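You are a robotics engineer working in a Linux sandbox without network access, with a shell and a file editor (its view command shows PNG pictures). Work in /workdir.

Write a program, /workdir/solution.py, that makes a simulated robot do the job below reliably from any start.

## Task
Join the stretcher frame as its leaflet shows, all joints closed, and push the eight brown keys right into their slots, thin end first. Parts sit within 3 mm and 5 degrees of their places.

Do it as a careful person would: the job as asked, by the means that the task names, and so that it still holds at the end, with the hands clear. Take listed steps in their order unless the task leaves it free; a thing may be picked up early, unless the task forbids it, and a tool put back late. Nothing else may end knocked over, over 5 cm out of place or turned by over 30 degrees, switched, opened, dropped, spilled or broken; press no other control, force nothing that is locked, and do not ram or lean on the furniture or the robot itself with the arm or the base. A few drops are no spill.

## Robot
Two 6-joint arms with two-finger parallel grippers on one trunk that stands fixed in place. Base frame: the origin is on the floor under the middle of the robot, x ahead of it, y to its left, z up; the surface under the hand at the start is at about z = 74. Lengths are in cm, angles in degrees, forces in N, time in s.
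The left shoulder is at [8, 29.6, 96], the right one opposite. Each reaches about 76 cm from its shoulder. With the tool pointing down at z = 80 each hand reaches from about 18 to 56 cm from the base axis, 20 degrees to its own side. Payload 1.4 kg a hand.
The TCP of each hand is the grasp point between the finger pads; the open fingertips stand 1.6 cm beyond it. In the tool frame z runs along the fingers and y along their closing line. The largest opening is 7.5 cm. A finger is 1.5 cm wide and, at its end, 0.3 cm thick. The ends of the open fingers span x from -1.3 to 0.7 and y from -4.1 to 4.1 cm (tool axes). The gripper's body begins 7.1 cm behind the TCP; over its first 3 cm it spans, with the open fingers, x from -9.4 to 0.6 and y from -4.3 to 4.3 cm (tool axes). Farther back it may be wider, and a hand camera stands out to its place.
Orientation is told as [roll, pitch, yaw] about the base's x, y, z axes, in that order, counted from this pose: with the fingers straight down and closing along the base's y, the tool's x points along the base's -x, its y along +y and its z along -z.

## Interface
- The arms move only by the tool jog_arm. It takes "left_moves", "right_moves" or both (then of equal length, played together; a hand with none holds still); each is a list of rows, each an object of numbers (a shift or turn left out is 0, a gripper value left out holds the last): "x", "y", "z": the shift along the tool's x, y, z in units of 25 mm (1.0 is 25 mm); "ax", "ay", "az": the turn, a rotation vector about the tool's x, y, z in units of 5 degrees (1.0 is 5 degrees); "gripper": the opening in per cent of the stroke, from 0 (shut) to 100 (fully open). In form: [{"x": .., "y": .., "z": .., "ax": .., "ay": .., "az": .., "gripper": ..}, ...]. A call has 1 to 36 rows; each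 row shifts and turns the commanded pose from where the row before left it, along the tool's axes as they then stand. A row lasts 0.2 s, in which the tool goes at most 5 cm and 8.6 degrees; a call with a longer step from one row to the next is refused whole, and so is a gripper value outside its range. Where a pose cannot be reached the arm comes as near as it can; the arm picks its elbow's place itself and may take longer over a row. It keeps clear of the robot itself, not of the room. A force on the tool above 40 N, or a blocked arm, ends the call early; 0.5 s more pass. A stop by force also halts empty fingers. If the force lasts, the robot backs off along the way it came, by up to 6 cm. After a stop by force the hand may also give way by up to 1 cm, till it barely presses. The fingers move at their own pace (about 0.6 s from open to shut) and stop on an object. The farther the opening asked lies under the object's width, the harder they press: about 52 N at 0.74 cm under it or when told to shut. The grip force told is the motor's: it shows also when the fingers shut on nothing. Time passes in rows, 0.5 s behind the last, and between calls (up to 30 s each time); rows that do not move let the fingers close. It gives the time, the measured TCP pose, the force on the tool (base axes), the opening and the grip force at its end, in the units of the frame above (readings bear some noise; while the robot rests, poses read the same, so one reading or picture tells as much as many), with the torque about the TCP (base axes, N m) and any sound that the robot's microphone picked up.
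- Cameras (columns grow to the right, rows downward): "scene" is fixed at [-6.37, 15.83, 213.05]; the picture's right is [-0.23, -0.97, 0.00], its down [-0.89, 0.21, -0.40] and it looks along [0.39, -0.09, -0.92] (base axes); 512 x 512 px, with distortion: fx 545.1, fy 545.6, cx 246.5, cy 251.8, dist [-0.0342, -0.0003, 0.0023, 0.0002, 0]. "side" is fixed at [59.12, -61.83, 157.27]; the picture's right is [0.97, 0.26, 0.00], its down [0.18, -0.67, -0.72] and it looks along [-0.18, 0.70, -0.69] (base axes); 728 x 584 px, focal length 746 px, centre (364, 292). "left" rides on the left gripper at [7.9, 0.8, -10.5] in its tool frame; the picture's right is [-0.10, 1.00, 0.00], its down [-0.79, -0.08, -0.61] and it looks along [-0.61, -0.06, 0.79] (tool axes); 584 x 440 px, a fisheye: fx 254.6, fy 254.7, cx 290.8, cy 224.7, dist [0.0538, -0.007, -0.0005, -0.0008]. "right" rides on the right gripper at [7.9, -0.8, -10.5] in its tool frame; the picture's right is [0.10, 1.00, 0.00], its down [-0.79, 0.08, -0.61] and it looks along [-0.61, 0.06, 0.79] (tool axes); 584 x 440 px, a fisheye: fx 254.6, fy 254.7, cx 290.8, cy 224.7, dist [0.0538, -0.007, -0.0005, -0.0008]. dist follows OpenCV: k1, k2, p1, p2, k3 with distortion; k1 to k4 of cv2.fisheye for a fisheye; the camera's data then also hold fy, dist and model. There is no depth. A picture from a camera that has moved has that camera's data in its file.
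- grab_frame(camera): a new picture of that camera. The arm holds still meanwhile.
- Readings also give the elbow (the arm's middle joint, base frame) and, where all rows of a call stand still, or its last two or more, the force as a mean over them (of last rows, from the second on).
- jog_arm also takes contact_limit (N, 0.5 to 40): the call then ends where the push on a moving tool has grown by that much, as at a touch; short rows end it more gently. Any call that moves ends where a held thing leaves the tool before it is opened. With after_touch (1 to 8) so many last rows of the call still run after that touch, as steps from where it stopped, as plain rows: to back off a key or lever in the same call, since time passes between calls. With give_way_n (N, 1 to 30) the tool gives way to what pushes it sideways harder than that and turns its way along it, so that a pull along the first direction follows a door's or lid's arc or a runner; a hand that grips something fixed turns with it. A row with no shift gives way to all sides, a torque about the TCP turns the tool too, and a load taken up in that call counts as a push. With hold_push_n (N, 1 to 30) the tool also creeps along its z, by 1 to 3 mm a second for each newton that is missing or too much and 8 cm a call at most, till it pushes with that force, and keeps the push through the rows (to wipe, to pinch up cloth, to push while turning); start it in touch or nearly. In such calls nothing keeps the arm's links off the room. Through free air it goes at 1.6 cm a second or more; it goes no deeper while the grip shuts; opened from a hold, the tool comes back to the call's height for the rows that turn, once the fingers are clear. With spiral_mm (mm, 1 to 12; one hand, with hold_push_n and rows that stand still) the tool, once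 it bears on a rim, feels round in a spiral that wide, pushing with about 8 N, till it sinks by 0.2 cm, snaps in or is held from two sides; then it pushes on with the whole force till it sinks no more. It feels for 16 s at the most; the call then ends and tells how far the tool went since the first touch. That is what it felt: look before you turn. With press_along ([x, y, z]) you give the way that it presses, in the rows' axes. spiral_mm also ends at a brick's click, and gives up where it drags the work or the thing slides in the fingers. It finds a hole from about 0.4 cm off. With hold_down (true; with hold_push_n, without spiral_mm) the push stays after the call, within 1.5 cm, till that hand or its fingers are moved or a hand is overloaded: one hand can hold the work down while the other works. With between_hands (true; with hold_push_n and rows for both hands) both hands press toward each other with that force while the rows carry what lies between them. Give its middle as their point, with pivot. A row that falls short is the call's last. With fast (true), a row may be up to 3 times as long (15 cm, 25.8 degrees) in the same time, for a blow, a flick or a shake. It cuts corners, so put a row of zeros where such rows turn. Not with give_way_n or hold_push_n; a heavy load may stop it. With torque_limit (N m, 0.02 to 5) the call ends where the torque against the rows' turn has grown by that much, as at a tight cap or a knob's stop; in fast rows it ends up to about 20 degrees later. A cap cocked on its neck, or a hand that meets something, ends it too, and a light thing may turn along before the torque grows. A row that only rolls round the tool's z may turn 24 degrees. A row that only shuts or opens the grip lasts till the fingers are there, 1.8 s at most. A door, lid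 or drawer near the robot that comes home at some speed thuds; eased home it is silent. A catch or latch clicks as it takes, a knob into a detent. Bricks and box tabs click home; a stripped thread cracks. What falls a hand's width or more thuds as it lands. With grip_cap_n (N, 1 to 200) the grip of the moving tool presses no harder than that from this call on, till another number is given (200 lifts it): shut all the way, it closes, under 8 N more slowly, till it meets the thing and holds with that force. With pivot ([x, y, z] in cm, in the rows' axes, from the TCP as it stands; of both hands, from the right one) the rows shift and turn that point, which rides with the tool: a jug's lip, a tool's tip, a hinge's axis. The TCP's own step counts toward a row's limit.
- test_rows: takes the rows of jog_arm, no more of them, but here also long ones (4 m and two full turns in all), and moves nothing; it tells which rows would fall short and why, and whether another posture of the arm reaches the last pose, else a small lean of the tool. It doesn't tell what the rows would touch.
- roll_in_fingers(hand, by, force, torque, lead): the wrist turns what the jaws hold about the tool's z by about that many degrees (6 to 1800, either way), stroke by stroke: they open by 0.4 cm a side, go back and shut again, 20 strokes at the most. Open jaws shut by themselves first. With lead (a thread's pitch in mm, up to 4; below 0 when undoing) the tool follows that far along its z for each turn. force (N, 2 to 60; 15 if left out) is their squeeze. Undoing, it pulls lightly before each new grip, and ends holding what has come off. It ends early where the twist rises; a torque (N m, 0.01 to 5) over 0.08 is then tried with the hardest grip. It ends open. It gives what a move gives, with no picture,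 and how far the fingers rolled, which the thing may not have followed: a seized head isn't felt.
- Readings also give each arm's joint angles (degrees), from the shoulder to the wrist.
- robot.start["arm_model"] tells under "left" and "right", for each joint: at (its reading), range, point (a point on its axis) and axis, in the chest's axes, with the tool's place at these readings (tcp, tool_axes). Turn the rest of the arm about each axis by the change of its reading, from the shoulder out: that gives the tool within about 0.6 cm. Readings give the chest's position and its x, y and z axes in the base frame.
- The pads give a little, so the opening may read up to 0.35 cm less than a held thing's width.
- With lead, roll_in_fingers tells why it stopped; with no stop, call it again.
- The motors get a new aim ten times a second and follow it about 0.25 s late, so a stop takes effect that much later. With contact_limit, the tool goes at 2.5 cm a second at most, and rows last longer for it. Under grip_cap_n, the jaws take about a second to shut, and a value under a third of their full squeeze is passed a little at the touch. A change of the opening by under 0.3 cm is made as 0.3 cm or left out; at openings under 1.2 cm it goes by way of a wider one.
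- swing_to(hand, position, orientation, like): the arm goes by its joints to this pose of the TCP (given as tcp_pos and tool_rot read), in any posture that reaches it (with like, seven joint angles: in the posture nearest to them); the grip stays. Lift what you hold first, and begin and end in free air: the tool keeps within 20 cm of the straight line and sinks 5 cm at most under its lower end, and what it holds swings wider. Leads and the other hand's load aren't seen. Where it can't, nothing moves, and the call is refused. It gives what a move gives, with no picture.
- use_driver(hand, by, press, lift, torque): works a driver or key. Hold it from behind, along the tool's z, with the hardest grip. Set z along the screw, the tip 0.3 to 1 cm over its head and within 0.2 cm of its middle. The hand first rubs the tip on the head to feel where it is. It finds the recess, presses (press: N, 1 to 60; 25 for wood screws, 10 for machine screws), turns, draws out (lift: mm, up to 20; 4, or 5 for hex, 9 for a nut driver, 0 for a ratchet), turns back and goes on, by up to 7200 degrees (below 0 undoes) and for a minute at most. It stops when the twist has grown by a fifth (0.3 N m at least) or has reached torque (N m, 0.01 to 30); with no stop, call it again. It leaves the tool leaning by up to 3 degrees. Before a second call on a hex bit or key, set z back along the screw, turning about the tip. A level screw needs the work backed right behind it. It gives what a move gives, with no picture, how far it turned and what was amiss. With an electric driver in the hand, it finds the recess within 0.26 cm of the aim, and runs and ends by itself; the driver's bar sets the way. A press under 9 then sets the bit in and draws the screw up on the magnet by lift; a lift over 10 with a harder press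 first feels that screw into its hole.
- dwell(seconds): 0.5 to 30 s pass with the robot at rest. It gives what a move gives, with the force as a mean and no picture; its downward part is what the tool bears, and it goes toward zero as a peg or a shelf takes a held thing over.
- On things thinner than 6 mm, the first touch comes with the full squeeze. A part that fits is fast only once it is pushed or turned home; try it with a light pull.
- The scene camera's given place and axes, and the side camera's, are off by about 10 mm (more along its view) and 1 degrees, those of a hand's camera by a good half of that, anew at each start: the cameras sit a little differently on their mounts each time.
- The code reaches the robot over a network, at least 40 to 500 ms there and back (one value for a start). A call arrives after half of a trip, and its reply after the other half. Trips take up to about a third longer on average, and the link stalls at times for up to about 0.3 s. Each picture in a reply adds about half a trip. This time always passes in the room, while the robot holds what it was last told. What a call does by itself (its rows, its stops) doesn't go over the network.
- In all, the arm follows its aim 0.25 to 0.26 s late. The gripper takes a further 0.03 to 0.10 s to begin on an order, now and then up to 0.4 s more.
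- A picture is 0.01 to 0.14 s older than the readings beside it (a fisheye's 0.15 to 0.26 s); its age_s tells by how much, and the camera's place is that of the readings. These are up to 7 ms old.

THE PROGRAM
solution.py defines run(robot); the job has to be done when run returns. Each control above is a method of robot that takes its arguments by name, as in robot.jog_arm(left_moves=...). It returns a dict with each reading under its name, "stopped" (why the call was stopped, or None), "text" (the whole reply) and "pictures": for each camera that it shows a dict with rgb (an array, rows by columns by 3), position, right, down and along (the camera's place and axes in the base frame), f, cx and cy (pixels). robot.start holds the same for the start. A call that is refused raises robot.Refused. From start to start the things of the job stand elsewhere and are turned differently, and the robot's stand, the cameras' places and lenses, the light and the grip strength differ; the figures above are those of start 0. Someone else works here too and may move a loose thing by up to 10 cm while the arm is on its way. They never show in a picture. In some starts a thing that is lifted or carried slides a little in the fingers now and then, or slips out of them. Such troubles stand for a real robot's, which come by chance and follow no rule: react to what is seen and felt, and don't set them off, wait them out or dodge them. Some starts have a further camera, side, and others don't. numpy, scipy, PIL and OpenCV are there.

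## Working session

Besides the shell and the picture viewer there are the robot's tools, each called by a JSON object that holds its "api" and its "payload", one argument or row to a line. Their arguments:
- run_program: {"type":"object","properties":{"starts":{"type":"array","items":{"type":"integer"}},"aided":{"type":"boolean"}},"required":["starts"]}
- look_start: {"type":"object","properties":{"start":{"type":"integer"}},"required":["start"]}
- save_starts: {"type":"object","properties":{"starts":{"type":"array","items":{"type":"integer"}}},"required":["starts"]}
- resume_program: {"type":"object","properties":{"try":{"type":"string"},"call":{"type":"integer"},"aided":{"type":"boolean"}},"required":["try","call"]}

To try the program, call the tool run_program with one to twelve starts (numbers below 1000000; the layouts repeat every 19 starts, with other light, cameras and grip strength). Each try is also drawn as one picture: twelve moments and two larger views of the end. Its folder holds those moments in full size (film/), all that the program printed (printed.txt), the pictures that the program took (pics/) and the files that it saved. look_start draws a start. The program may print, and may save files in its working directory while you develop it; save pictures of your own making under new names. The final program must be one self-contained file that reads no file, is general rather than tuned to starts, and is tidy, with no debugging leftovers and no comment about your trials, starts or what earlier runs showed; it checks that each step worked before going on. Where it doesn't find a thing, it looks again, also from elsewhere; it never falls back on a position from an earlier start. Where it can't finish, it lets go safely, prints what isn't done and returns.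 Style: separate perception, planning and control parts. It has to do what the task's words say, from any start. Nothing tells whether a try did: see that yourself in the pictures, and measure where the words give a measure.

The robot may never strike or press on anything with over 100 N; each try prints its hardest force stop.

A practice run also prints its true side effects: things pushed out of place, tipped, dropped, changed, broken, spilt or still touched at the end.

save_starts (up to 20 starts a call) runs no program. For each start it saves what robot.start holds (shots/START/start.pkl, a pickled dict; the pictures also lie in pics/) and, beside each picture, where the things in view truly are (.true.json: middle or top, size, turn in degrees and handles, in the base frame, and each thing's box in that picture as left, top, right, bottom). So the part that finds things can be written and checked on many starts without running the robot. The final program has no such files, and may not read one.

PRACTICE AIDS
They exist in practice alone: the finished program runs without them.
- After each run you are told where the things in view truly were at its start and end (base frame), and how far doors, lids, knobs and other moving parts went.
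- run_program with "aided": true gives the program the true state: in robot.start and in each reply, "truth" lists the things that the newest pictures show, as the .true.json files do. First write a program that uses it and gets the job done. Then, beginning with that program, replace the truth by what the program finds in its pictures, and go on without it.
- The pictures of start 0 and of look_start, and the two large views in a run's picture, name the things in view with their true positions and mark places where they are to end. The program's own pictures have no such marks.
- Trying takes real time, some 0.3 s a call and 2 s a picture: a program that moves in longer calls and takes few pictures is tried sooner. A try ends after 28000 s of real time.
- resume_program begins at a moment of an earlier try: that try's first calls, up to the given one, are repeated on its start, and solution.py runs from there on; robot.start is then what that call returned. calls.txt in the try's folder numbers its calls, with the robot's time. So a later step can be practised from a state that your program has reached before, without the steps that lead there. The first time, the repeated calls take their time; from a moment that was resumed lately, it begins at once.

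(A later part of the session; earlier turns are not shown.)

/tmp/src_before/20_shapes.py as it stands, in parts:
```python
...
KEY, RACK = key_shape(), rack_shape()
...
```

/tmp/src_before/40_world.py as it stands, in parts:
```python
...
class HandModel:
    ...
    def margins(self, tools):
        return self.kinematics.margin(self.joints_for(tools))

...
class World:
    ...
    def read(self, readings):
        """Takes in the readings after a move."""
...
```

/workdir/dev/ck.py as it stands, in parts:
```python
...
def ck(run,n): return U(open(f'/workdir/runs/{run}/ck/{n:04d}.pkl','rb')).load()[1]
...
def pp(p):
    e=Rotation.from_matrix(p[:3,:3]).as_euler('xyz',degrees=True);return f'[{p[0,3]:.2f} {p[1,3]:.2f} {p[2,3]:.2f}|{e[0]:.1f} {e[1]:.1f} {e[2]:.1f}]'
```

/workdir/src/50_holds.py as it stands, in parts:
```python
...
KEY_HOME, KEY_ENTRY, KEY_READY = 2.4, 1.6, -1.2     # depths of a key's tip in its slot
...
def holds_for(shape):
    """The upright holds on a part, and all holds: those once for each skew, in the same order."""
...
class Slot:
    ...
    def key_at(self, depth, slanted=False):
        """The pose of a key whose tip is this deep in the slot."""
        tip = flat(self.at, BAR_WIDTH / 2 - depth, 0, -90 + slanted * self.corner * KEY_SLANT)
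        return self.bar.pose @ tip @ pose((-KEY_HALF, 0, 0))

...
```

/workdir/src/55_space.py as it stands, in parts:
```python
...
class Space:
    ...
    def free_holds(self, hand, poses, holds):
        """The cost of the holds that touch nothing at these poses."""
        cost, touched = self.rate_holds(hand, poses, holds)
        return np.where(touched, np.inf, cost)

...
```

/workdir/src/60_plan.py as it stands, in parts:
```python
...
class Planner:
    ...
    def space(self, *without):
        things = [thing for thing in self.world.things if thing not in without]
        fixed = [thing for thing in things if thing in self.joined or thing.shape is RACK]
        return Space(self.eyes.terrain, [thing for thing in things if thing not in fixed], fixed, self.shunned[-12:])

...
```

```bash
cd /workdir && cat src/75_skills.py
```

```text
# ======================================================================================
# Control: looking, taking, laying down, sliding and keying
# ======================================================================================

PARKED = {"left": pose((18, 52, 97), TOOL_DOWN), "right": pose((18, -52, 97), TOOL_DOWN)}
KEY_GRIP, LIGHT_GRIP, SQUEEZE = 12.0, 3.0, 25.0
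TOUCH = 18.0            # a rise in force that friction alone doesn't give
LOWEST_TIP = TABLE_Z + 0.15
HOVER, PRELOAD = 0.3, 0.35      # how high a bar is lined up, and how far under the bench it is then told to be


def backed_off(tool, height):
    """The tool drawn back along its fingers till their tips are at this height."""
    lowest = hand_at(tool, 4.0)[:, 2].min()
    return tool @ pose((0, 0, -max(height - lowest, 0) / max(-tool[2, 2], 0.5)))


def top_of(thing):
    return thing.pose[2, 3] + thing.shape.half[2]


class Skills:
    """The single acts of the job. Each checks its outcome and raises a Setback if that is wrong."""

    def __init__(self, robot, planner):
        self.planner, self.eyes, self.world = planner, planner.eyes, planner.world
        self.arms = {name: Arm(robot, self.world, name) for name in HANDS}
        self.aimed = []     # the hand and the pose that it was last sent to

    def park(self, *names):
        """Takes hands to the robot's sides, out of the way and out of the fixed camera's view."""
        for arm in map(self.arms.get, names):
            if norm(arm.tool[:3, 3] - PARKED[arm.name][:3, 3]) < 6:
                continue
            if self.eyes.terrain is None:
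                arm.move(PARKED[arm.name])
            else:
                arm.move(*self.planner.space().travel(arm.model, PARKED[arm.name], arm.opening))

    def reach(self, name, tool, opening):
        """Brings an empty hand to a pose."""
        self.park(*(other for other in HANDS if other != name))
        arm = self.arms[name]
        self.aimed = [(arm.model, tool)]
        arm.move(*self.planner.space().travel(arm.model, tool, opening), opening=opening)
        return arm

    def survey(self):
        self.park(*HANDS)
        self.eyes.survey()

    def view(self, points, normal=UP, names=HANDS, height=86.0):
        """Looks at points of a face with a hand's camera."""
        name, tool = self.planner.viewpoint(points, normal, names, height)
        self.reach(name, tool, FULL_OPENING)
        return self.eyes.look(name)

    def hover(self, name, opening, thing, over, tolerance):
        """Brings a hand to the pose that over() gives for the thing, and corrects it by what the camera shows."""
        planned = thing.pose
        arm = self.reach(name, shifted(over(), 1.5 * UP), opening)
        for again in (False, True, True):
            self.eyes.look(name)
            moved = difference(thing.pose, planned)
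            if thing.lost or norm(moved[:3]) > 1.2 or norm(moved[3:]) > 10:
                raise Setback("the part has moved")
            off = norm(difference(over(), arm.tool)[:2])
            arm.steer(over(), shift=0.1, turn=0.5)
            if off < (2 if again else 1) * tolerance:
                break
        return arm

    @staticmethod
    def descend(arm, tool, tolerance):
        for _ in range(2):
            arm.steer(tool, speed=0.8, shift=tolerance, turn=0.6, contact_limit=TOUCH)
            miss = difference(tool, arm.tool)[:3]
            if norm(miss) < 0.4:
                break
            if arm.lead[:3] @ unit(miss) > 0.8:
                raise Setback("the fingers are blocked")

    def take(self, thing, name, hold):
        """Closes a hand on a part."""
        is_key = thing.shape is KEY
        height = top_of(thing) + 0.6
        if thing in self.planner.joined and is_key:
            height = BAR_TOP + 0.3
        arm = self.hover(name, hold.opening, thing, lambda: backed_off(thing.pose @ hold.tool, height),
                         0.0 if is_key else 0.3)
        tool = thing.pose @ hold.tool
        self.descend(arm, shifted(tool, max(LOWEST_TIP - hand_at(tool, hold.opening)[:, 2].min(), 0) * UP),
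                     0.07 if is_key else 0.15)
        arm.grip(0, KEY_GRIP if is_key else FULL_FORCE)
        self.world.attach(thing, arm.model)
        self.world.seat(thing, (0.05, 0.05, 0.04, 1, 1, 3) if is_key else (0.04, 0.05, 0.08, 1, 0.5, 0.5))
        if not is_key:
            self.feel_side(arm)
        self.check_grip(arm)
        return arm

    @staticmethod
    def feel_side(arm):
        """A bar is higher than wide, so the opening tells whether it lies on its side."""
        bar = arm.load
        for shape in (bar.shape.kind, ROLLED[bar.shape.kind]):
            if -0.13 < arm.opening - 2 * shape.core[1] < 0.06:
                bar.tumbled = False
                if shape is not bar.shape:
                    bar.shape = shape
                    raise Setback("the bar lies on another face")

    @staticmethod
    def grips(arm):
        return -0.5 < arm.opening - 2 * arm.load.shape.core[1] < 0.6

    def check_grip(self, arm):
        if not self.grips(arm):
            raise Setback("the part is not between the fingers")

    def look_at_load(self, arm, doubt=0.08):
        """Sees how the part lies in the fingers; it may have slid."""
        self.check_grip(arm)
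        thing = arm.load
        self.world.loosen([thing], doubt * np.array([1, 0.25, 1, 5, 20, 5]), arm.tool)
        if thing not in self.eyes.look(arm.name).seen and thing.shape is not KEY:
            self.set_down(arm, shifted(arm.tool, self.drop_of(thing) * UP), 0.8)
            raise Setback("the part has slid in the fingers")

    def drop_of(self, thing):
        """How far a part in the hand must rise to rest on what is under it."""
        return min(self.planner.space(thing).rise(apply(thing.pose, footprint(thing.shape)), 0.0), 0.0)

    @staticmethod
    def rise_of(arm):
        """How far a key in the hand must rise to clear the bars; a bar stays low."""
        return max(BAR_TOP + 1 - arm.load.pose[2, 3], 0) if arm.load.shape is KEY else 0.0

    def lift(self, arm):
        tool = shifted(arm.tool, (1.5 if arm.load.shape is KEY else 0.9) * UP)
        arm.move(in_reach(arm.model, tool), speed=0.8)
        self.look_at_load(arm)

    def carry(self, arm, path):
        self.aimed = [(arm.model, path[-1])]
        arm.move(*path, speed=2.5, turn=6.0)
        self.look_at_load(arm)

    def lay(self, arm, where):
        """Lowers the part in the hand to a pose on the bench and lets go."""
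        thing = arm.load
        tool = where @ inverse(thing.grip)
        tool = shifted(tool, max(LOWEST_TIP - hand_at(tool, arm.opening)[:, 2].min(), 0.04) * UP)
        arm.steer(shifted(tool, max(thing.pose[2, 3] - where[2, 3], 0.5) * UP), shift=0.1, turn=0.4, tries=2)
        self.set_down(arm, tool, 0.15)

    def set_down(self, arm, tool, doubt):
        """Lowers the hand to a pose, or till the part in it stands, and lets go."""
        thing = arm.load
        try:
            arm.steer(tool, speed=0.8, shift=0.12, turn=0.6, tries=2, contact_limit=TOUCH)
        except Setback:
            doubt = 0.8
        self.let_go(arm)
        self.world.loosen([thing], doubt * np.array([1, 1, 1.5, 13, 13, 20 if thing.shape is KEY else 5]))
        self.world.rest([thing], rest_height(thing.shape))
        self.withdraw(arm, top_of(thing))

    def let_go(self, arm, gap=1.3):
        arm.grip(arm.opening + gap)
        self.world.detach(arm.load)

    def withdraw(self, arm, top):
        """Draws the fingers back from a part, and sees how it lies."""
        arm.move(backed_off(arm.tool, top + 1.5), speed=1.5)
        self.eyes.look(arm.name)

    def pull(self, bar, plan):
        """Lays the shut fingers over a bar's far edge and draws it nearer."""
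        arm = self.hover(plan.name, 0.0, bar, lambda: shifted(bar.pose @ plan.hold.tool, 1.3 * UP), 0.2)
        way = -np.sign(plan.hold.skew) * bar.pose[:3, 1]
        arm.nudge(-1.3 * UP, 0.5)
        self.world.put(bar, plan.result, (1, 1, 0.003, 0.02, 0.02, 6))
        bar.tumbled = True
        arm.nudge(0.5 * way - 1.3 * UP, 0.4)
        arm.nudge(plan.length * way, 0.6)
        arm.nudge(5 * UP)
        self.eyes.look(arm.name)

    def drag(self, key, grasp, step):
        """Sets the shut fingertips on a key and drags it over the bench."""
        arm = self.hover(grasp.name, 0.0, key, lambda: backed_off(key.pose @ grasp.hold.tool, BAR_TOP + 0.3), 0.0)
        self.descend(arm, key.pose @ grasp.hold.tool, 0.1)
        arm.press_to(arm.model.reading[2, 3], PRELOAD)
        self.world.put(key, shifted(key.pose, step), (0.7, 0.7, 0.003, 0.02, 0.02, 12))
        arm.shove(step)
        arm.relax()
        self.withdraw(arm, BAR_TOP)

    def tip_over(self, arm, where, side):
        """Tips the bar in the hand, which lies on its side, over its edge and lets it fall upright."""
        bar = arm.load
        shape, to_tool = bar.shape, inverse(bar.grip)
        tools = [where @ tipped(shape, side, angle) @ to_tool for angle in np.linspace(0, TIPPING, 6)]
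        arm.move(*shifted(tools, LOW_LIFT * UP), speed=1.5, turn=5.0)
        with contextlib.suppress(Setback):
            arm.steer(tools[-1], speed=0.5, shift=0.12, turn=1.0, contact_limit=TOUCH)
        self.let_go(arm, 0.5)
        bar.shape, bar.tumbled, bar.facing = shape.kind, True, min(bar.facing, 1.0)
        self.world.put(bar, level(where @ tipped(shape, side, 90), BAR_Z), (1, 1, 0.003, 0.02, 0.02, 4))
        arm.move(arm.tool @ pose((0, 0, -4)), speed=0.6)
        arm.move(in_reach(arm.model, shifted(arm.tool, 5 * UP)), speed=1.5)
        self.eyes.look(arm.name)

    def jolt(self, frame):
        """Something has touched the frame: it may have moved as a whole, and each bar by itself."""
        bars = [bar for bar in frame.bars() if not bar.holder]
        self.world.loosen(bars, (0.15, 0.15, 0, 0, 0, 0.4))
        for bar in bars:
            self.world.loosen([bar], (0.1, 0.1, 0, 0, 0, 0.4))

    def slide(self, frame, bar, grasp):
        """Slides a bar that lies before its joints home along the bench."""
        arm = self.take(bar, grasp.name, grasp.hold)
        floor = arm.model.reading[2, 3]
        self.eyes.look(arm.name)
        if frame.entered(bar):
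            arm.press_to(floor, PRELOAD)
            self.ease(arm, frame)
        else:
            self.thread(arm, frame, floor)
        for gap in (0.5, 0.0, 0.0):
            before = frame.misfit(bar).gap
            if before > gap + 0.25:
                self.glide(arm, frame, gap)
                if frame.misfit(bar).gap > max(before - 0.15, 0.7):
                    break
        arm.relax()
        if bar is frame.closing:
            self.square_up(arm, frame)
        else:
            self.straighten(arm, frame)
        self.leave_bar(arm)

    def thread(self, arm, frame, floor):
        """Gets the tenons into the mortises; where one misses, it draws the bar in the hand back and tries anew."""
        bar = arm.load
        for _ in range(2 if bar is frame.closing else 4):
            self.line_up(arm, frame, floor)
            self.ease(arm, frame)
            self.glide(arm, frame, ENTERED - 0.6)
            if not frame.entered(bar) and frame.misfit(bar).gap < ENTERED:
                self.glide(arm, frame, 0.7)
            if frame.entered(bar):
                return
            slack = max(arm.opening - 2 * bar.shape.core[1], 0)
            arm.relax()
            arm.shove((max(TENON_LENGTH + 0.2 - frame.misfit(bar).gap, 0.2) + slack) * frame.stamped.pose[:3, 1])
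            arm.relax()
            arm.grip(0)
            self.world.seat(bar, (0.04, 0.02, 0.08, 0.3, 0.5, 0.3))
            self.jolt(frame)
            self.world.loosen(frame.pieces, (0.1, 0.3, 0, 0, 0, 1), frame.stamped.pose)
            self.look_at_load(arm)
        raise Setback("a tenon does not go in")

    def press(self, frame, bar, grasp, farther):
        """Presses the joined frame shut by one of its long bars, and pushes it so much farther."""
        arm = self.take(bar, grasp.name, grasp.hold)
        self.square_up(arm, frame, farther)
        self.leave_bar(arm)

    def square_up(self, arm, frame, farther=0.0):
        """Pushes the long bar in the hand against the rest, and shifts it along itself till the frame is square."""
        bar = arm.load
        others = [other for other in frame.bars() if other is not bar]
        arm.grip(0, LIGHT_GRIP)
        self.world.seat(bar, (0.04, 0.02, 0.08, 0.3, 0.5, 0.3))
        self.settle(arm)
        push = max(frame.widest_gap(), 0) + 0.1 + farther
        for _ in range(5 + int(farther)):
            arm.shove(bar.pose[:3, :3] @ (frame.racking(), min(push, 1.0), 0), bar.pose[:3, 1])
            self.settle(arm)
            self.world.shift(others, max(-frame.misfit(frame.closing).gap, 0) * bar.pose[:3, 1])
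            frame.link_pieces()
            self.world.loosen(others, (0.15, 0.2, 0, 0, 0, 0.6), bar.pose)
            for piece in frame.pieces:
                self.world.loosen([piece], (0.05, 0.1, 0, 0, 0, 1.0), piece.pose)
            self.jolt(frame)
            self.eyes.look(arm.name)
            push = max(push - 1.0, 0.05)
            if any(other.lost for other in others):
                raise Setback("the frame has moved")
            if abs(frame.racking()) < 0.08 and push < 0.1:
                break
        arm.relax()

    def leave_bar(self, arm):
        bar = arm.load
        self.let_go(arm)
        self.world.loosen([bar], (0.05, 0.05, 0.1, 1, 1, 0.3))
        self.world.rest([bar], BAR_Z)
        self.withdraw(arm, BAR_TOP)

    def line_up(self, arm, frame, floor):
        """Sets the bar in the hand down right before its joints. floor is the height read while it lies on the bench."""
        bar, bias = arm.load, 0.0
        for _ in range(3):
            for _ in range(3):
                where = shifted(frame.mouth(bar), HOVER * UP - bias * frame.stamped.pose[:3, 0])
                arm.steer(where @ inverse(bar.grip), speed=0.6, turn=0.4)
                self.look_at_load(arm, 0.02)
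                if abs(frame.off_line(bar) + bias) < 0.08:
                    break
            aimed = frame.off_line(bar)
            arm.press_to(floor, PRELOAD / (2 if bar is frame.closing else 1))
            self.settle(arm)
            if abs(frame.off_line(bar)) < 0.12:
                break
            bias = np.clip(frame.off_line(bar) - aimed, -0.2, 0.2)
            arm.nudge((PRELOAD + HOVER) * UP)

    def ease(self, arm, frame):
        """Loosens the grip, so that the bar lies flat on the bench whatever the wrist does.

        A piece is then kept pressed down lightly; the closing bar is left free, to be pushed by one finger.
        """
        bar = arm.load
        if bar is frame.closing:
            self.let_go(arm, 0.4)
            self.world.rest([bar], BAR_Z)
            way, slack = -frame.stamped.pose[:3, 1], arm.opening / 2 - bar.shape.half[1]
            arm.nudge((slack + 0.1) * way + HOVER * UP, 0.2)
            self.world.shift([bar], max((arm.tool - bar.pose)[:3, 3] @ way - slack, 0) * way)
            self.world.attach(bar, arm.model)
            self.world.loosen([bar], (0.02, 0.05, 0, 0, 0, 0.3), arm.tool)
        else:
            arm.grip(0, LIGHT_GRIP)
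            self.settle(arm)

    def settle(self, arm):
        self.world.loosen([arm.load], (0.015, 0.02, 0.1, 1, 2, 0.3), arm.tool)
        self.world.rest([arm.load], BAR_Z)

    def step_to(self, arm, where):
        """The level step of the tool that takes the bar in it to a pose."""
        return difference(where @ inverse(level(arm.load.pose, BAR_Z)) @ arm.tool, arm.tool)

    def glide(self, arm, frame, gap):
        """Moves the bar in the hand over the bench till it is this far from home, and sees where it has got to."""
        bar, stamped = arm.load, frame.stamped
        way, across = -unit(stamped.pose[:3, 1] * (1, 1, 0)), unit(stamped.pose[:3, 0] * (1, 1, 0))
        for _ in range(10):
            step, misfit = self.step_to(arm, frame.place_of(bar, gap)), frame.misfit(bar)
            ahead = misfit.gap - gap
            if ahead < 0.06:
                break
            stride = 0.25 if misfit.gap > TENON_LENGTH - 0.1 else 0.6
            guided = bar is frame.closing and misfit.gap < TENON_LENGTH - 0.7
            aside = 0 if guided else -0.5 * np.clip(frame.off_line(bar), -0.3, 0.3) * min(ahead / 0.25, 1)
            turn = 0 if bar is frame.closing else 0.4 * step[5]
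            arm.nudge(np.r_[min(ahead + 0.05, stride) * way + aside * across, 0, 0, turn], 0.25)
            self.settle(arm)
        pushed = [other for other in frame.bars() if other is not bar] if bar is frame.closing else [stamped]
        beyond = max(-frame.misfit(bar).gap, 0)
        frame.keep_solid()
        self.world.shift(pushed, beyond * way)
        self.world.loosen(pushed, (0.05, 0.3, 0, 0, 0, 0.8), stamped.pose)
        self.jolt(frame)
        self.eyes.look(arm.name)
        frame.keep_solid()
        if stamped.lost:
            raise Setback("the frame has moved")

    def straighten(self, arm, frame):
        """Swings a piece that is home about its joint till it stands square."""
        piece = arm.load
        for _ in range(3):
            near, far = frame.tenons(piece)
            if abs(far) < 0.07:
                break
            joint = frame.place_of(piece, 0)[:3, 3] - (SHORT_HALF + 1) * frame.stamped.pose[:3, 1]
            swing = pose(joint) @ flat(0, 0, 0, np.degrees(far / (2 * SHORT_HALF + 3.2))) @ pose(-joint)
            arm.nudge(self.step_to(arm, swing @ level(piece.pose, BAR_Z)), 0.3)
            self.settle(arm)

    def aim(self, arm, slot, offset):
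        """Brings the tip of the key in the hand to just before its slot; gives the step that is still to be made.

        The joints stick, so the height that counts is the mean of those after a swing up and a swing down.
        """
        key = arm.load

        def miss():
            return apply(slot.key_at(-0.3), (KEY_HALF, *offset)) - apply(key.pose, (KEY_HALF, 0, 0))

        step = miss()
        for _ in range(3):
            arm.wiggle(step, 0.25, 2)
            first = miss()[2]
            arm.wiggle(np.zeros(3), -0.25, 1)
            self.eyes.look(arm.name)
            step = np.r_[miss()[:2], (first + miss()[2]) / 2]
            if norm(step) < 0.2:
                break
        return step

    def advance(self, arm, frame, slot, step, swing, strokes):
        """Works the key in the hand along its slot; gives how deep it is then."""
        key = arm.load
        arm.wiggle(step, swing, strokes)
        self.jolt(frame)
        self.world.loosen([slot.bar], (0, 0.2, 0, 0, 0, 0.6), slot.bar.pose)
        self.world.loosen([key], (0.05, 0.02, 0.05, 0.5, 2, 0.5), arm.tool)
        self.eyes.look(arm.name)
        self.check_grip(arm)
        return slot.tip_of(key)[0]

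    def enter(self, arm, frame, slot):
        """Puts the key in the hand part way into its slot; a light grip lets it follow the slot."""
        key = arm.load
        if slot.tip_of(key)[0] < 0:
            ready = slot.key_at(KEY_READY, True)
            arm.steer(shifted(ready, (key.pose[2, 3] - ready[2, 3]) * UP) @ inverse(key.grip), shift=0.15, turn=1, tries=2)
            self.descend(arm, ready @ inverse(key.grip), 0.15)
        arm.grip(0, LIGHT_GRIP)
        self.look_at_load(arm)
        for aside, above in ((0, 0.05), (-0.1, -0.2), (0.1, 0.3), (-0.2, 0.05)):
            depth, way = slot.tip_of(key)[0], slot.key_at(0, True)[:3, 0]
            if depth <= KEY_CAUGHT:
                arm.nudge(self.aim(arm, slot, (aside * (slot.corner or 1) - 0.04 * slot.corner, above)), 0.2)
                depth = self.advance(arm, frame, slot, slot.key_at(0)[:3, 0], 0.32, 6)
            gain = np.inf
            while KEY_CAUGHT < depth < KEY_ENTRY - 0.3 and gain > 0.25:
                gain = self.advance(arm, frame, slot, (KEY_ENTRY + 0.15 - depth) * way, 0.18, 5) - depth
                depth += gain
            if depth > KEY_HELD:
                self.leave_key(arm, slot)
                return self.withdraw(arm, BAR_TOP)
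            arm.nudge(-(max(depth, 0) + 1.2) * way, 0.3)
            self.look_at_load(arm)
            if frame.openness() > 1.2:
                break
        raise Setback("a key does not go in")

    def leave_key(self, arm, slot):
        """Lets go of a key that sticks in its slot."""
        key = arm.load
        arm.relax()
        self.let_go(arm, 0.6)
        where = inverse(slot.bar.pose) @ key.pose
        self.world.tie(key, slot.bar, slot.bar.pose @ level(where, 0), (0.1, 0.1, 0.05, 1, 2, 2))

    def squeeze(self, frame, slot, key, grasp):
        """Closes the jaws across a key and its bar, which pushes the key home without moving the bar."""
        spare = (KEY_HOME - slot.tip_of(key)[0]) / 2

        def tool(back):
            return slot.key_at(KEY_HOME) @ pose((-back, 0, 0)) @ grasp.hold.tool

        arm = self.hover(grasp.name, FULL_OPENING, slot.bar, lambda: backed_off(tool(spare), BAR_TOP + 0.5), 0.15)
        self.descend(arm, tool(spare), 0.1)
        arm.steer(tool(0), speed=0.4, tries=1)
        arm.grip(0, 2 * LIGHT_GRIP)
        span = arm.grip(0, SQUEEZE)
        arm.grip(span + 1.0)
        self.jolt(frame)
        if span > KEY_SPAN - 0.5:
            depth = min(KEY_HOME + KEY_SPAN - span * abs(grasp.hold.tool[0, 1]), KEY_HOME)
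            self.world.tie(key, slot.bar, slot.key_at(depth), (0.06, 0.06, 0.03, 1, 1, 2))
        else:
            self.world.unsettle(key)
        self.withdraw(arm, BAR_TOP)

    def recover(self, frame):
        """After a setback: puts down whatever a hand still holds, and raises the hands."""
        for arm in self.arms.values():
            thing = arm.load
            if thing and not self.grips(arm):
                self.world.lose(thing)
                arm.grip(max(arm.opening, 2 * thing.shape.half[1]) + 0.8)
            elif thing:
                self.put_down(arm, frame)
            if hand_at(arm.tool, arm.opening)[:, 2].min() < BAR_TOP + 1:
                if frame:
                    self.jolt(frame)
                try:
                    self.withdraw(arm, BAR_TOP)
                except Setback:
                    arm.move(in_reach(arm.model, shifted(arm.tool, 5 * UP)), speed=1.5)

    def put_down(self, arm, frame):
        thing = arm.load
        for slot in frame.slots if frame and thing.shape is KEY else ():
            if slot.holds(thing):
                return self.leave_key(arm, slot)
        if thing.pose[2, 3] > rest_height(thing.shape) + 0.35:
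            try:
                arm.move(in_reach(arm.model, shifted(arm.tool, (0.5 + self.rise_of(arm)) * UP)), speed=1.5)
                where, path, _ = Route(self.planner, thing).destination(arm.name, False)
                self.carry(arm, path)
                return self.lay(arm, where)
            except Setback:
                if not arm.load or not self.grips(arm):
                    raise
                return self.set_down(arm, shifted(arm.tool, self.drop_of(thing) * UP), 0.3)
        arm.relax()
        self.let_go(arm, 0.8)
        self.world.loosen([thing], (0.3, 0.3, 0.3, 3, 3, 3))
        self.world.rest([thing], rest_height(thing.shape))
```

```bash
cd /workdir && cat src/70_arm.py; cat dev/ck.py; cat dev/f.sh
```

```text
# ======================================================================================
# Control: one arm
# ======================================================================================

FULL_OPENING, FULL_FORCE = 7.5, 200.0
LEAST_ELBOW = 33.0


class Arm:
    """Moves one tool to true poses; it keeps track of the pose that the motors are told to hold."""

    def __init__(self, robot, world, name):
        self.robot, self.world, self.name = robot, world, name
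        self.model = world.hands[name]
        self.command = self.model.reading

    @property
    def tool(self):
        return self.model.tool

    @property
    def opening(self):
        return self.model.opening

    @property
    def lead(self):
        """How far the command lies from where the arm has got to."""
        return difference(self.command, self.model.reading)

    @property
    def load(self):
        return next((thing for thing in self.world.things if thing.holder is self.model), None)

    def send(self, rows, **options):
        """Plays rows; it is a setback if the arm stops early or falls short."""
        for first in range(0, len(rows), 36):
            try:
                reply = self.robot.jog_arm(**{self.name + "_moves": rows[first:first + 36]}, **options)
            except self.robot.Refused as refusal:
                self.command = self.model.reading
                raise Setback(f"a move was refused: {refusal}") from refusal
            self.world.read(reply)
            short = [key for key in reply if "out of reach" in key and any("az" in row for row in rows)]
            stopped = reply["stopped"] or next(iter(short), None)
            if stopped:
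                self.command = self.model.reading
                raise Setback(stopped)

    def play(self, commands, speed, turn, opening=None, **options):
        """Takes the command smoothly through a list of poses, at most speed cm and turn degrees a row."""
        knots = [self.command] + commands
        elbows = self.model.kinematics.solve(np.array(knots))[:, 2]
        if elbows[1:].min() < min(LEAST_ELBOW, elbows[0] - 0.5):
            raise Setback("the arm would be stretched")
        steps = [difference(b, a) for a, b in zip(knots, knots[1:])]
        marks = np.cumsum([0] + [max(norm(s[:3]) / speed, norm(s[3:]) / turn, 1e-6) for s in steps])
        count = int(np.ceil(marks[-1] + min(marks[-1], 3.0)))
        pace = np.minimum(np.minimum(np.arange(1, count + 1), np.arange(count, 0, -1)), 4.0)
        rows, last = [], self.command
        for mark in np.cumsum(pace) / pace.sum() * marks[-1]:
            k = min(np.searchsorted(marks, mark), len(steps)) - 1
            now = nudged(knots[k], steps[k] * (mark - marks[k]) / (marks[k + 1] - marks[k]))
            local = inverse(last) @ now
            values = np.r_[local[:3, 3] / 2.5, rot_vector(local[:3, :3]) / 5.0]
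            rows.append(dict(zip(("x", "y", "z", "ax", "ay", "az"), map(float, values))))
            last = now
        if opening is not None:
            rows[0]["gripper"], options["grip_cap_n"] = 100 * min(opening / FULL_OPENING, 1.0), FULL_FORCE
        self.command = commands[-1]
        self.send(rows, **options)

    def move(self, *tools, speed=3.0, turn=7.0, **options):
        """Goes through true tool poses in free air, on straight lines."""
        if norm(self.lead[:3]) > 0.6 or norm(self.lead[3:]) > 2.0:
            self.command = self.model.reading
        self.play([self.model.reading_for(tool) for tool in tools], speed, turn, **options)

    def nudge(self, step, speed=1.0, **options):
        """Shifts and turns the command by a step in the base frame."""
        self.play([nudged(self.command, np.r_[step, np.zeros(6 - len(step))])], speed, 3.0, **options)

    def steer(self, tool, speed=1.0, shift=0.06, turn=0.5, tries=3, **options):
        """Goes straight to a true pose close by, and works off what the joints' friction leaves.

        The wrist sticks in small turns, which would shift the tool; so these are left out.
        """
        wanted = self.model.reading_for(tool)
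        for share in [1.0] + [0.85] * (tries - 1):
            left = difference(wanted, self.model.reading)
            left[3:] *= norm(left[3:]) >= turn
            if norm(left[:3]) < shift and not left[3:].any():
                break
            self.nudge(share * left, speed, **options)

    def shove(self, step, onward=np.zeros(3)):
        """Shifts the tool over the bench against friction: the command goes ahead till the readings have followed.

        In the direction onward the tool may overshoot; it isn't drawn back.
        """
        end = self.model.reading[:3, 3] + step
        for _ in range(14):
            left = (end - self.model.reading[:3, 3]) * (1, 1, 0)
            left -= min(left @ onward, 0) * onward
            if norm(left) < 0.06 or norm(self.lead[:3]) > 4:
                break
            self.nudge(unit(left) * min(norm(left) + 0.04, 0.5), 0.25)

    def press_to(self, floor, depth):
        """Tells the tool to be under a height as read; the depth holds at 40 cm from the base, nearer the arm is stiffer."""
        radius = norm(self.command[:2, 3] - self.model.kinematics.base[:2])
        self.nudge((floor - depth * min(radius / 40, 1) - self.command[2, 3]) * UP, 0.3)

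    def relax(self):
        """Takes back most of the push with which the hand leans on something."""
        lead = self.lead[:3]
        if norm(lead) > 0.25:
            self.nudge(-lead * (1 - 0.15 / norm(lead)))

    def wiggle(self, step, swing, strokes):
        """Shifts the command slowly while it swings up and down, the last time to the side that swing names."""
        swings = [swing * (-1) ** k for k in reversed(range(strokes))] + [0.0]
        self.play([shifted(self.command, step * k / len(swings) + swing * UP) for k, swing in enumerate(swings, 1)], 0.17, 3.0)

    def grip(self, opening, force=FULL_FORCE):
        """Sets the opening; with opening 0 it squeezes with that force. Gives the opening reached."""
        row = {"gripper": 100 * min(opening / FULL_OPENING, 1.0)}
        self.send([row] + [{"x": 0.0}] * (5 if force < FULL_FORCE else 1), grip_cap_n=force)
        return self.opening


exec(open('/workdir/dev/lib.py').read())
from PIL import Image
R_LONG,R_SHORT,R_BRACE=ROLLED.values()
class U(pickle.Unpickler):
    def persistent_load(s,p): return None if p[0]=='robot' else globals()[p[1]]
def ck(run,n): return U(open(f'/workdir/runs/{run}/ck/{n:04d}.pkl','rb')).load()[1]
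def picture(run,n):
    num=lambda f:int(os.path.basename(f).split('_')[0]);k=sorted(map(num,glob.glob(f'/workdir/runs/{run}/fit/*'))).index(n);f=sorted((f for f in glob.glob(f'/workdir/runs/{run}/pics/*.png') if num(f)),key=num)[k];p=json.load(open(f[:-3]+'json'));p['rgb']=np.array(Image.open(f).convert('RGB'));return p,f.split('_')[-1][:-4]
def PP(x,y,z,a,b,c): return pose((x,y,z),Rotation.from_euler('xyz',(a,b,c),degrees=True).as_matrix())
def pp(p):
    e=Rotation.from_matrix(p[:3,:3]).as_euler('xyz',degrees=True);return f'[{p[0,3]:.2f} {p[1,3]:.2f} {p[2,3]:.2f}|{e[0]:.1f} {e[1]:.1f} {e[2]:.1f}]'
#!/bin/bash
# f.sh run from to : compact log between call numbers
awk -v a=$2 -v b=${3:-99999} '{n=0} /^STEP|^SETBACK/{n=$2} /^    look/{n=$2} /^      #/{n=substr($1,2)} n{cur=n+0} cur>=a&&cur<=b' /workdir/runs/$1/log.txt | sed 's/ r0:[0-9/!]*//; s/ S \[\([0-9. -]*\) 7[0-9.]*|[^ ]* [^ ]* / S[\1 /; s/ t=[0-9.]* p=/ /; s/ g=[0-9.]* $//; s/ [a-zA-Z][0-9]*:[0-9/]*!\( \|$\)/ /g; s/ [a-zA-Z][0-9]*:[0-9/]*!\( \|$\)/ /g; s/^ *//; s/, /,/g' | cut -c1-${W:-190}
```

```bash
cd /workdir && W=200 dev/f.sh 032_start3 590 700 | grep -v '^#' | cut -c1-200
```

```text
look 591 right 0.5s S1:167/183 L2:118/142 b4:7/7 s5:182/203 k9:43/46 
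held k9 [40.13 4.21 75.94|0.3 1.0 -82.8] grip [1.91 0.08 1.49|179.3 5.8 0.7] T[42.2,3.3,76.0] -173.0 tip [-0.73  0.18  0.22] open 0.40
aim right slot(s5,3.2)
look 594 right 0.5s S1:160/175 L2:119/147 b4:6/6 s5:192/211 k9:33/33 
held k9 [39.66 3.75 75.29|-0.1 1.1 -82.9] grip [1.89 0.09 1.53|179.2 5.5 0.8] T[41.8,2.8,75.4] -174.0 tip [-0.27 -0.29 -0.44] open 0.43
look 597 right 0.6s S1:162/178 L2:119/150 b4:6/6 s5:193/211 k9:35/36 
held k9 [39.68 3.78 75.49|-0.1 1.2 -83.0] grip [1.88 0.09 1.55|179.2 5.3 0.8] T[41.8,2.9,75.6] -174.0 tip [-0.3  -0.28 -0.24] open 0.45
advance right slot(s5,3.2) [-0. -1.  0.] 0.32 6
look 600 right 0.5s S1:159/174 L2:120/148 b4:6/6 s5:189/207 k9:32/32 
held k9 [39.94 3.54 75.35|0.3 3.3 -83.3] grip [1.82 0.10 1.60|179.1 4.2 0.9] T[42.0,2.7,75.5] -174.0 tip [-0.19 -0.03 -0.47] open 0.33
look 602 right 0.3s S1:165/180 L2:126/153 b4:7/7 s5:191/209 k9:38/39 
held k9 [40.13 4.00 75.64|0.3 2.3 -82.8] grip [1.85 0.09 1.59|179.2 4.6 0.7] T[42.2,3.1,75.7] -174.0 tip [-0.59  0.16 -0.15] open 0.39
aim right slot(s5,3.2)
look 605 right 0.5s S1:165/180 L2:119/148 b4:7/7 s5:190/209 k9:31/32 
held k9 [39.67 3.60 75.67|-0.2 1.9 -83.0] grip [1.84 0.09 1.60|179.2 4.5 0.8] T[41.8,2.7,75.7] -174.0 tip [-0.18 -0.31 -0.1 ] open 0.41
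look 608 right 0.6s S1:169/185 L2:129/155 b4:8/8 s5:191/209 k9:41/42 
held k9 [40.01 3.97 76.22|0.1 2.4 -83.0] grip [1.84 0.09 1.61|179.2 4.3 0.9] T[42.1,3.1,76.3] -174.0 tip [-0.55  0.01  0.44] open 0.42
look 611 right 0.5s S1:166/178 L2:119/150 b4:7/7 s5:188/207 k9:33/34 
held k9 [39.92 3.63 75.80|-0.3 2.1 -83.2] grip [1.84 0.09 1.61|179.2 4.3 0.9] T[42.1,2.7,75.8] -174.0 tip [-0.2  -0.09  0.03] open 0.43
advance right slot(s5,3.2) [-0.01 -1.    0.  ] 0.32 6
look 614 right 0.3s S1:153/162 L2:133/142 b4:7/7 s5:201/203 k9:27/27 
held k9 [40.17 2.94 76.13|-0.1 2.5 -83.5] grip [1.83 0.10 1.62|179.1 4.1 1.0] T[42.2,2.0,76.1] -175.0 tip [0.49 0.18 0.35] open 0.38
advance right slot(s5,3.2) [ 0.15 -1.25  0.  ] 0.18 5
look 616 right 0.5s S1:121/170 L2:135/139 b4:6/7 s5:206/218 k6:10/17 k9:28/28 
held k9 [40.38 2.44 76.18|-0.3 3.8 -83.8] grip [1.81 0.13 1.64|178.8 4.2 1.4] T[42.4,1.5,76.1] -176.0 tip [0.58 0.3  0.33] open 0.38
look 618 right 0.7s S1:167/181 L2:127/137 b4:7/7 s5:210/217 k9:24/24 
held k9 [40.33 2.64 76.35|-0.5 1.0 -83.5] grip [1.85 0.12 1.67|178.9 4.4 1.4] T[42.4,1.7,76.2] -175.0 tip [0.59 0.3  0.62] open 0.38
advance right slot(s5,3.2) [ 0.11 -1.15  0.  ] 0.18 5
look 620 right 0.5s S1:172/181 L2:130/137 b4:8/8 s5:207/219 k9:26/26 
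held k9 [40.32 2.64 76.10|-0.3 3.4 -83.7] grip [1.80 0.12 1.70|178.8 3.5 1.5] T[42.4,1.7,76.1] -175.0 tip [0.52 0.25 0.27] open 0.40
look 622 right 0.7s S1:136/190 L2:125/142 s5:210/218 k9:27/30 
held k9 [40.29 2.97 76.30|-0.7 1.2 -83.5] grip [1.82 0.11 1.73|178.9 3.8 1.3] T[42.3,2.0,76.2] -175.0 tip [0.52 0.26 0.55] open 0.38
SETBACK 622 a key does not go in ['<genexpr>','key_up','g','bring','<lambda>','g','enter']
put_down right
look 626 right 0.5s S1:169/180 L2:122/136 b4:21/21 s5:208/211 
STEP 626 t=993.5 s3[0.05 0.21 0.17] s5[ 0.03  0.12 -0.04] b4[0.03 0.15 0.23] L2[ 0.03  0.4  -0.01] keys 2.40 2.38 2.44 2.40 0.50
take k9[40.12 2.96 75.70|0.0 0.0 -83.2] left hold(at-1.9 flip0 p7 sk0)
look 629 left 0.3s S1:184/184 L2:194/196 b4:15/24 s5:92/98 k9:18/32 
look 633 left 0.5s S1:185/185 L2:197/199 s5:91/98 
look 635 left 0.5s S1:187/187 L2:199/200 s5:87/100 
SETBACK 641 the part is not between the fingers ['<genexpr>','key_up','g','take','check_grip']
look 644 left 1.0s S1:187/187 L2:195/197 s5:95/103 
STEP 644 t=1024.8 s3[0.14 0.26 0.11] s5[ 0.13  0.17 -0.08] b4[ 0.13  0.34 -0.02] L2[ 0.18  0.56 -0.23] keys 2.40 2.37 2.45 2.40
bring k9[40.04 2.50 74.25|-0.0 -0.0 -85.8]
view [40.04  2.5  74.25]
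look 646 left 0.2s S1:197/225 b4:41/45 s5:42/42 
STEP 646 t=1031.8 s3[0.11 0.23 0.06] s5[ 0.09  0.17 -0.2 ] b4[ 0.09  0.3  -0.24] L2[ 0.14  0.56 -0.24] keys 2.40 2.37 2.45 2.40
bring k9[39.90 2.51 74.25|-0.0 0.0 -88.0]
drag k9[39.90 2.51 74.25|-0.0 0.0 -88.0] left hold(at0.0 flip0 p0 sk0.0) c0.0 [-3.  4.  0.]
look 648 left 0.7s S1:187/201 L2:105/108 s3:10/10 b4:126/131 s5:171/204 k6:12/21 
SETBACK 648 the part has moved ['<genexpr>','key_up','g','bring','g','drag','hover']
STEP 648 t=1035.8 s3[0.17 0.21 0.04] s5[ 0.08  0.17 -0.22] b4[ 0.12  0.3  -0.49] L2[ 0.16  0.54 -0.25] keys 2.40 2.31 2.45 2.40
bring k8[44.14 -18.39 75.87|-0.0 0.0 -92.8]
take k8[44.14 -18.39 75.87|-0.0 0.0 -92.8] right hold(at-1.9 flip0 p0 sk0)
look 651 right 0.1s b4:126/131! 
look 654 right 0.1s b4:126/131! 
look 655 right 0.2s b4:126/131! 
look 659 right 0.2s b4:126/131! k8:30/30 
held k8 [43.97 -18.49 77.10|-0.1 0.3 -90.8] grip [-1.98 0.13 1.30|-179.9 -0.4 178.1] T[45.9,-19.3,77.2] 180.0
look 661 right 0.4s S1:42/50 L2:155/156 s5:66/71 k8:27/30 
held k8 [25.15 -9.86 75.67|-0.5 0.0 -60.1] grip [-1.98 0.12 1.31|180.0 -0.5 178.1] T[27.2,-10.6,75.7] -150.0
lay right [25.18 -9.60 74.25|0.0 0.0 -60.0]
look 668 right 0.4s S1:54/60 L2:165/165 s5:65/71 
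look 670 right 0.4s S1:80/84 L2:157/157 s5:67/71 
STEP 670 t=1071.1 s3[0.12 0.22 0.18] s5[ 0.03  0.11 -0.03] b4[ 0.08  0.27 -0.33] L2[ 0.06  0.47 -0.09] keys 2.40 2.32 2.46 2.40
bring k8[25.19 -9.56 74.25|-0.0 0.0 -59.2]
take k8[25.19 -9.56 74.25|-0.0 0.0 -59.2] left hold(at-1.9 flip0 p0 sk0)
look 673 left 0.4s S1:49/50 L2:135/135 s5:78/83 
look 675 left 0.4s S1:28/29 L2:137/137 s5:76/80 
look 676 left 0.4s S1:25/28 L2:137/137 s5:76/80 
look 681 left 0.4s S1:25/27 L2:139/139 s5:78/82 k8:25/26 
held k8 [25.07 -9.51 75.28|-0.1 0.7 -57.0] grip [-1.89 0.10 1.46|-179.9 -0.6 177.9] T[27.2,-10.2,75.2] -147.0
look 683 left 0.5s S1:188/191 L2:196/196 b4:117/142 s5:66/70 k8:22/22 
held k8 [39.93 4.44 80.49|0.6 0.4 -83.2] grip [-1.90 0.11 1.46|-180.0 -0.6 177.8] T[42.0,3.6,80.5] -173.0
enter left slot(s5,3.2)
look 687 left 0.3s S1:190/190 L2:197/198 b4:85/110 s5:45/52 k8:18/22 
held k8 [39.78 4.69 75.54|0.1 0.3 -84.4] grip [-1.90 0.09 1.45|179.9 -0.8 178.0] T[41.9,3.9,75.6] -174.0 tip [-1.35 -0.07 -0.17] open 0.57
aim left slot(s5,3.2)
look 690 left 0.3s S1:190/190 L2:199/202 b4:31/39 s5:64/73 k8:12/21 
held k8 [40.05 3.68 75.82|-0.1 0.0 -84.6] grip [-1.91 0.08 1.44|179.8 -0.5 178.1] T[42.2,2.9,75.9] -174.0 tip [-0.34  0.21  0.12] open 0.58
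look 693 left 0.3s S1:194/194 L2:203/203 b4:31/37 s5:51/57 k8:18/26 
held k8 [39.69 3.72 75.61|-0.5 0.2 -84.7] grip [-1.91 0.08 1.43|179.7 -0.4 178.1] T[41.8,2.9,75.8] -174.0 tip [-0.38 -0.16 -0.1 ] open 0.59
advance left slot(s5,3.2) [-0.01 -1.   -0.  ] 0.32 6
look 696 left 0.4s S1:196/196 L2:211/212 b4:18/22 s5:55/59 k8:24/28 
held k8 [39.76 3.01 76.11|-0.6 -2.0 -84.4] grip [-2.01 0.09 1.29|179.6 3.1 177.9] T[41.9,2.4,76.1] -174.0 tip [ 0.1 -0.   0.5] open 0.67
look 698 left 0.3s S1:198/199 L2:203/203 b4:31/39 s5:48/53 k8:23/33 
held k8 [39.44 3.71 75.81|-0.7 -2.4 -84.3] grip [-1.91 0.08 1.34|179.5 2.5 178.1] T[41.6,3.0,75.9] -174.0 tip [-0.57 -0.35  0.21] open 0.69
aim left slot(s5,3.2)
```

```bash
cd /workdir && cat > /tmp/a.py <<'E'
exec(open('/workdir/dev/ck.py').read())
J=ck('032_start18',816);P=J.planner;F=J.frame
print(pp(P.site),pp(F.stamped.pose))
sp=P.space(*J.world.keys)
for s in F.slots:
    up=holds_for(KEY)[0]
    o=[]
    for n,h in J.world.hands.items():
        for d in (KEY_READY,KEY_ENTRY):
            t=s.key_at(d,True)@up.tools
            o.append((n[0],d,round(float(h.margins(t).max()),1),round(float(sp.free_holds(h,s.key_at(d,True),up).min()),1)))
    print(pp(s.key_at(0)),o)
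s=F.slots[-1]
for n,h in J.world.hands.items():
    print(n,h.kinematics.base,h.kinematics.range)
E
python3 /tmp/a.py; cat src/15_kinematics.py
```

```text
[56.25 -2.00 75.70|0.0 0.0 90.0] [58.37 -2.43 75.69|-0.1 -0.1 87.7]
[54.82 10.92 75.71|0.1 -0.1 -2.3] [('l', -1.2, 12.0, 7.4), ('l', 1.6, 3.6, 6.7), ('r', -1.2, -13.9, inf), ('r', 1.6, -21.0, inf)]
[53.75 -15.46 75.66|0.1 -0.1 -2.3] [('l', -1.2, -26.8, inf), ('l', 1.6, -34.2, inf), ('r', -1.2, 20.9, 0.6), ('r', 1.6, 15.1, 1.0)]
[44.94 -15.05 75.68|-0.0 -0.1 178.2] [('l', -1.2, -20.8, inf), ('l', 1.6, -14.1, inf), ('r', -1.2, 25.0, 0.0), ('r', 1.6, 29.5, 0.0)]
[45.78 11.34 75.69|-0.0 -0.1 178.2] [('l', -1.2, 17.9, 11.3), ('l', 1.6, 23.1, 10.4), ('r', -1.2, -10.1, inf), ('r', 1.6, -7.7, inf)]
[52.54 -16.56 75.70|-0.0 -0.0 -92.4] [('l', -1.2, -26.3, inf), ('l', 1.6, -32.6, inf), ('r', -1.2, 15.9, 0.0), ('r', 1.6, 16.7, 0.0)]
[46.15 -16.30 75.70|-0.0 -0.0 -92.4] [('l', -1.2, -17.2, inf), ('l', 1.6, -23.7, inf), ('r', -1.2, 24.8, 0.0), ('r', 1.6, 26.5, 0.0)]
[47.26 12.36 75.70|0.0 -0.0 87.5] [('l', -1.2, 17.1, 0.4), ('l', 1.6, 19.1, 0.5), ('r', -1.2, -4.4, inf), ('r', 1.6, -6.8, inf)]
[53.66 12.08 75.70|0.0 -0.0 87.5] [('l', -1.2, 5.5, 1.7), ('l', 1.6, 6.9, 2.3), ('r', -1.2, -16.5, inf), ('r', 1.6, -18.8, inf)]
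left [ 5.98 30.01 91.91] [[-148.  173.]
 [ -88.  118.]
 [   2.  175.]
 [ -88.   88.]
 [   2.  178.]
 [-118.  118.]]
right [  5.98 -29.99  91.91] [[-148.  173.]
 [ -88.  118.]
 [   2.  175.]
 [ -88.   88.]
 [   2.  178.]
 [-118.  118.]]
class Kinematics:
    """One arm's six joints, from the model that the robot gives."""

    def __init__(self, model, chest):
        used = [i for i, axis in enumerate(model["axis"]) if np.any(axis)]
        self.used = used
        self.at, self.range = np.array(model["at"])[used], np.array(model["range"])[used]
        self.axes = unit(np.array(model["axis"])[used]) @ chest[:3, :3].T
        self.points = apply(chest, np.array(model["point"])[used])
        tool_axes = Rotation.from_matrix(np.array(model["tool_axes"]).T).as_matrix()
        self.tool = chest @ pose(model["tcp"], tool_axes)
        self.base = self.points[0]
        roll = self.axes[5]
        wrist = self.points[5] + roll * ((self.points[4] - self.points[5]) @ roll)
        self.wrist_in_tool = apply(inverse(self.tool), wrist)
        self.roll_in_tool = self.tool[:3, :3].T @ roll
        self.radial = unit(np.cross(self.axes[1], UP))
        self.chain = [self.in_plane(p) for p in (*self.points[1:4], wrist)]

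    def in_plane(self, points):
        """Points as complex numbers in the plane of the unswung arm."""
        return (points - self.base) @ self.radial + 1j * points[..., 2]

    def forward(self, joints):
        """The tool's pose, and each joint's axis and a point on it."""
        whole, axes, points = np.eye(4), [], []
        for axis, point, turn in zip(self.axes, self.points, joints - self.at):
            axes.append(whole[:3, :3] @ axis)
            points.append(apply(whole, point))
            matrix = rot(axis * turn)
            whole = whole @ pose(point - matrix @ point, matrix)
        return whole @ self.tool, np.array(axes), np.array(points)

    def solve(self, tools):
        """The joint angles for poses. Beyond the arm's reach the elbow's angle runs on into the negative."""
        offset = apply(tools, self.wrist_in_tool) - self.base
        swing = angle_about(self.axes[0], self.radial, offset)
        offset, roll, side = (turned(v, self.axes[0], -swing)
                              for v in (offset, tools[..., :3, :3] @ self.roll_in_tool, tools[..., :3, 0]))
        pitch = angle_about(self.axes[1], self.axes[5], roll)
        shoulder, elbow, hinge, wrist = self.chain
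        reach = self.in_plane(offset + self.base) + (hinge - wrist) * np.exp(-1j * np.radians(pitch)) - shoulder
        upper, fore = abs(elbow - shoulder), abs(hinge - elbow)
        cosine = (abs(reach) ** 2 + upper ** 2 - fore ** 2) / (2 * upper * abs(reach))
        upper_arm = upper * np.exp(1j * (np.angle(reach) + np.arccos(np.clip(cosine, -1, 1))))
        first = -np.degrees(np.angle(upper_arm / (elbow - shoulder)))
        second = -np.degrees(np.angle((reach - upper_arm) / (hinge - elbow)))
        roll, side = (turned(v, self.axes[1], -pitch) for v in (roll, side))
        lean = angle_about(self.axes[4], self.axes[5], roll)
        twist = angle_about(self.axes[5], self.tool[:3, 0], turned(side, self.axes[4], -lean))
        joints = wrap(self.at + np.stack([swing, first, second - first, pitch - second, lean, twist], -1))
        joints[..., 2] -= 8 * np.maximum(abs(reach) - upper - fore, 0)
        return joints

    def margin(self, joints):
        """Degrees left to the nearest joint limit. A nearly straight arm sways, so the elbow has a limit of its own."""
        room = np.minimum(joints - self.range[:, 0], self.range[:, 1] - joints)
        room[..., 2] = np.minimum((joints[..., 2] - 38.0) / 2, self.range[2, 1] - joints[..., 2])
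        return room.min(-1)
```

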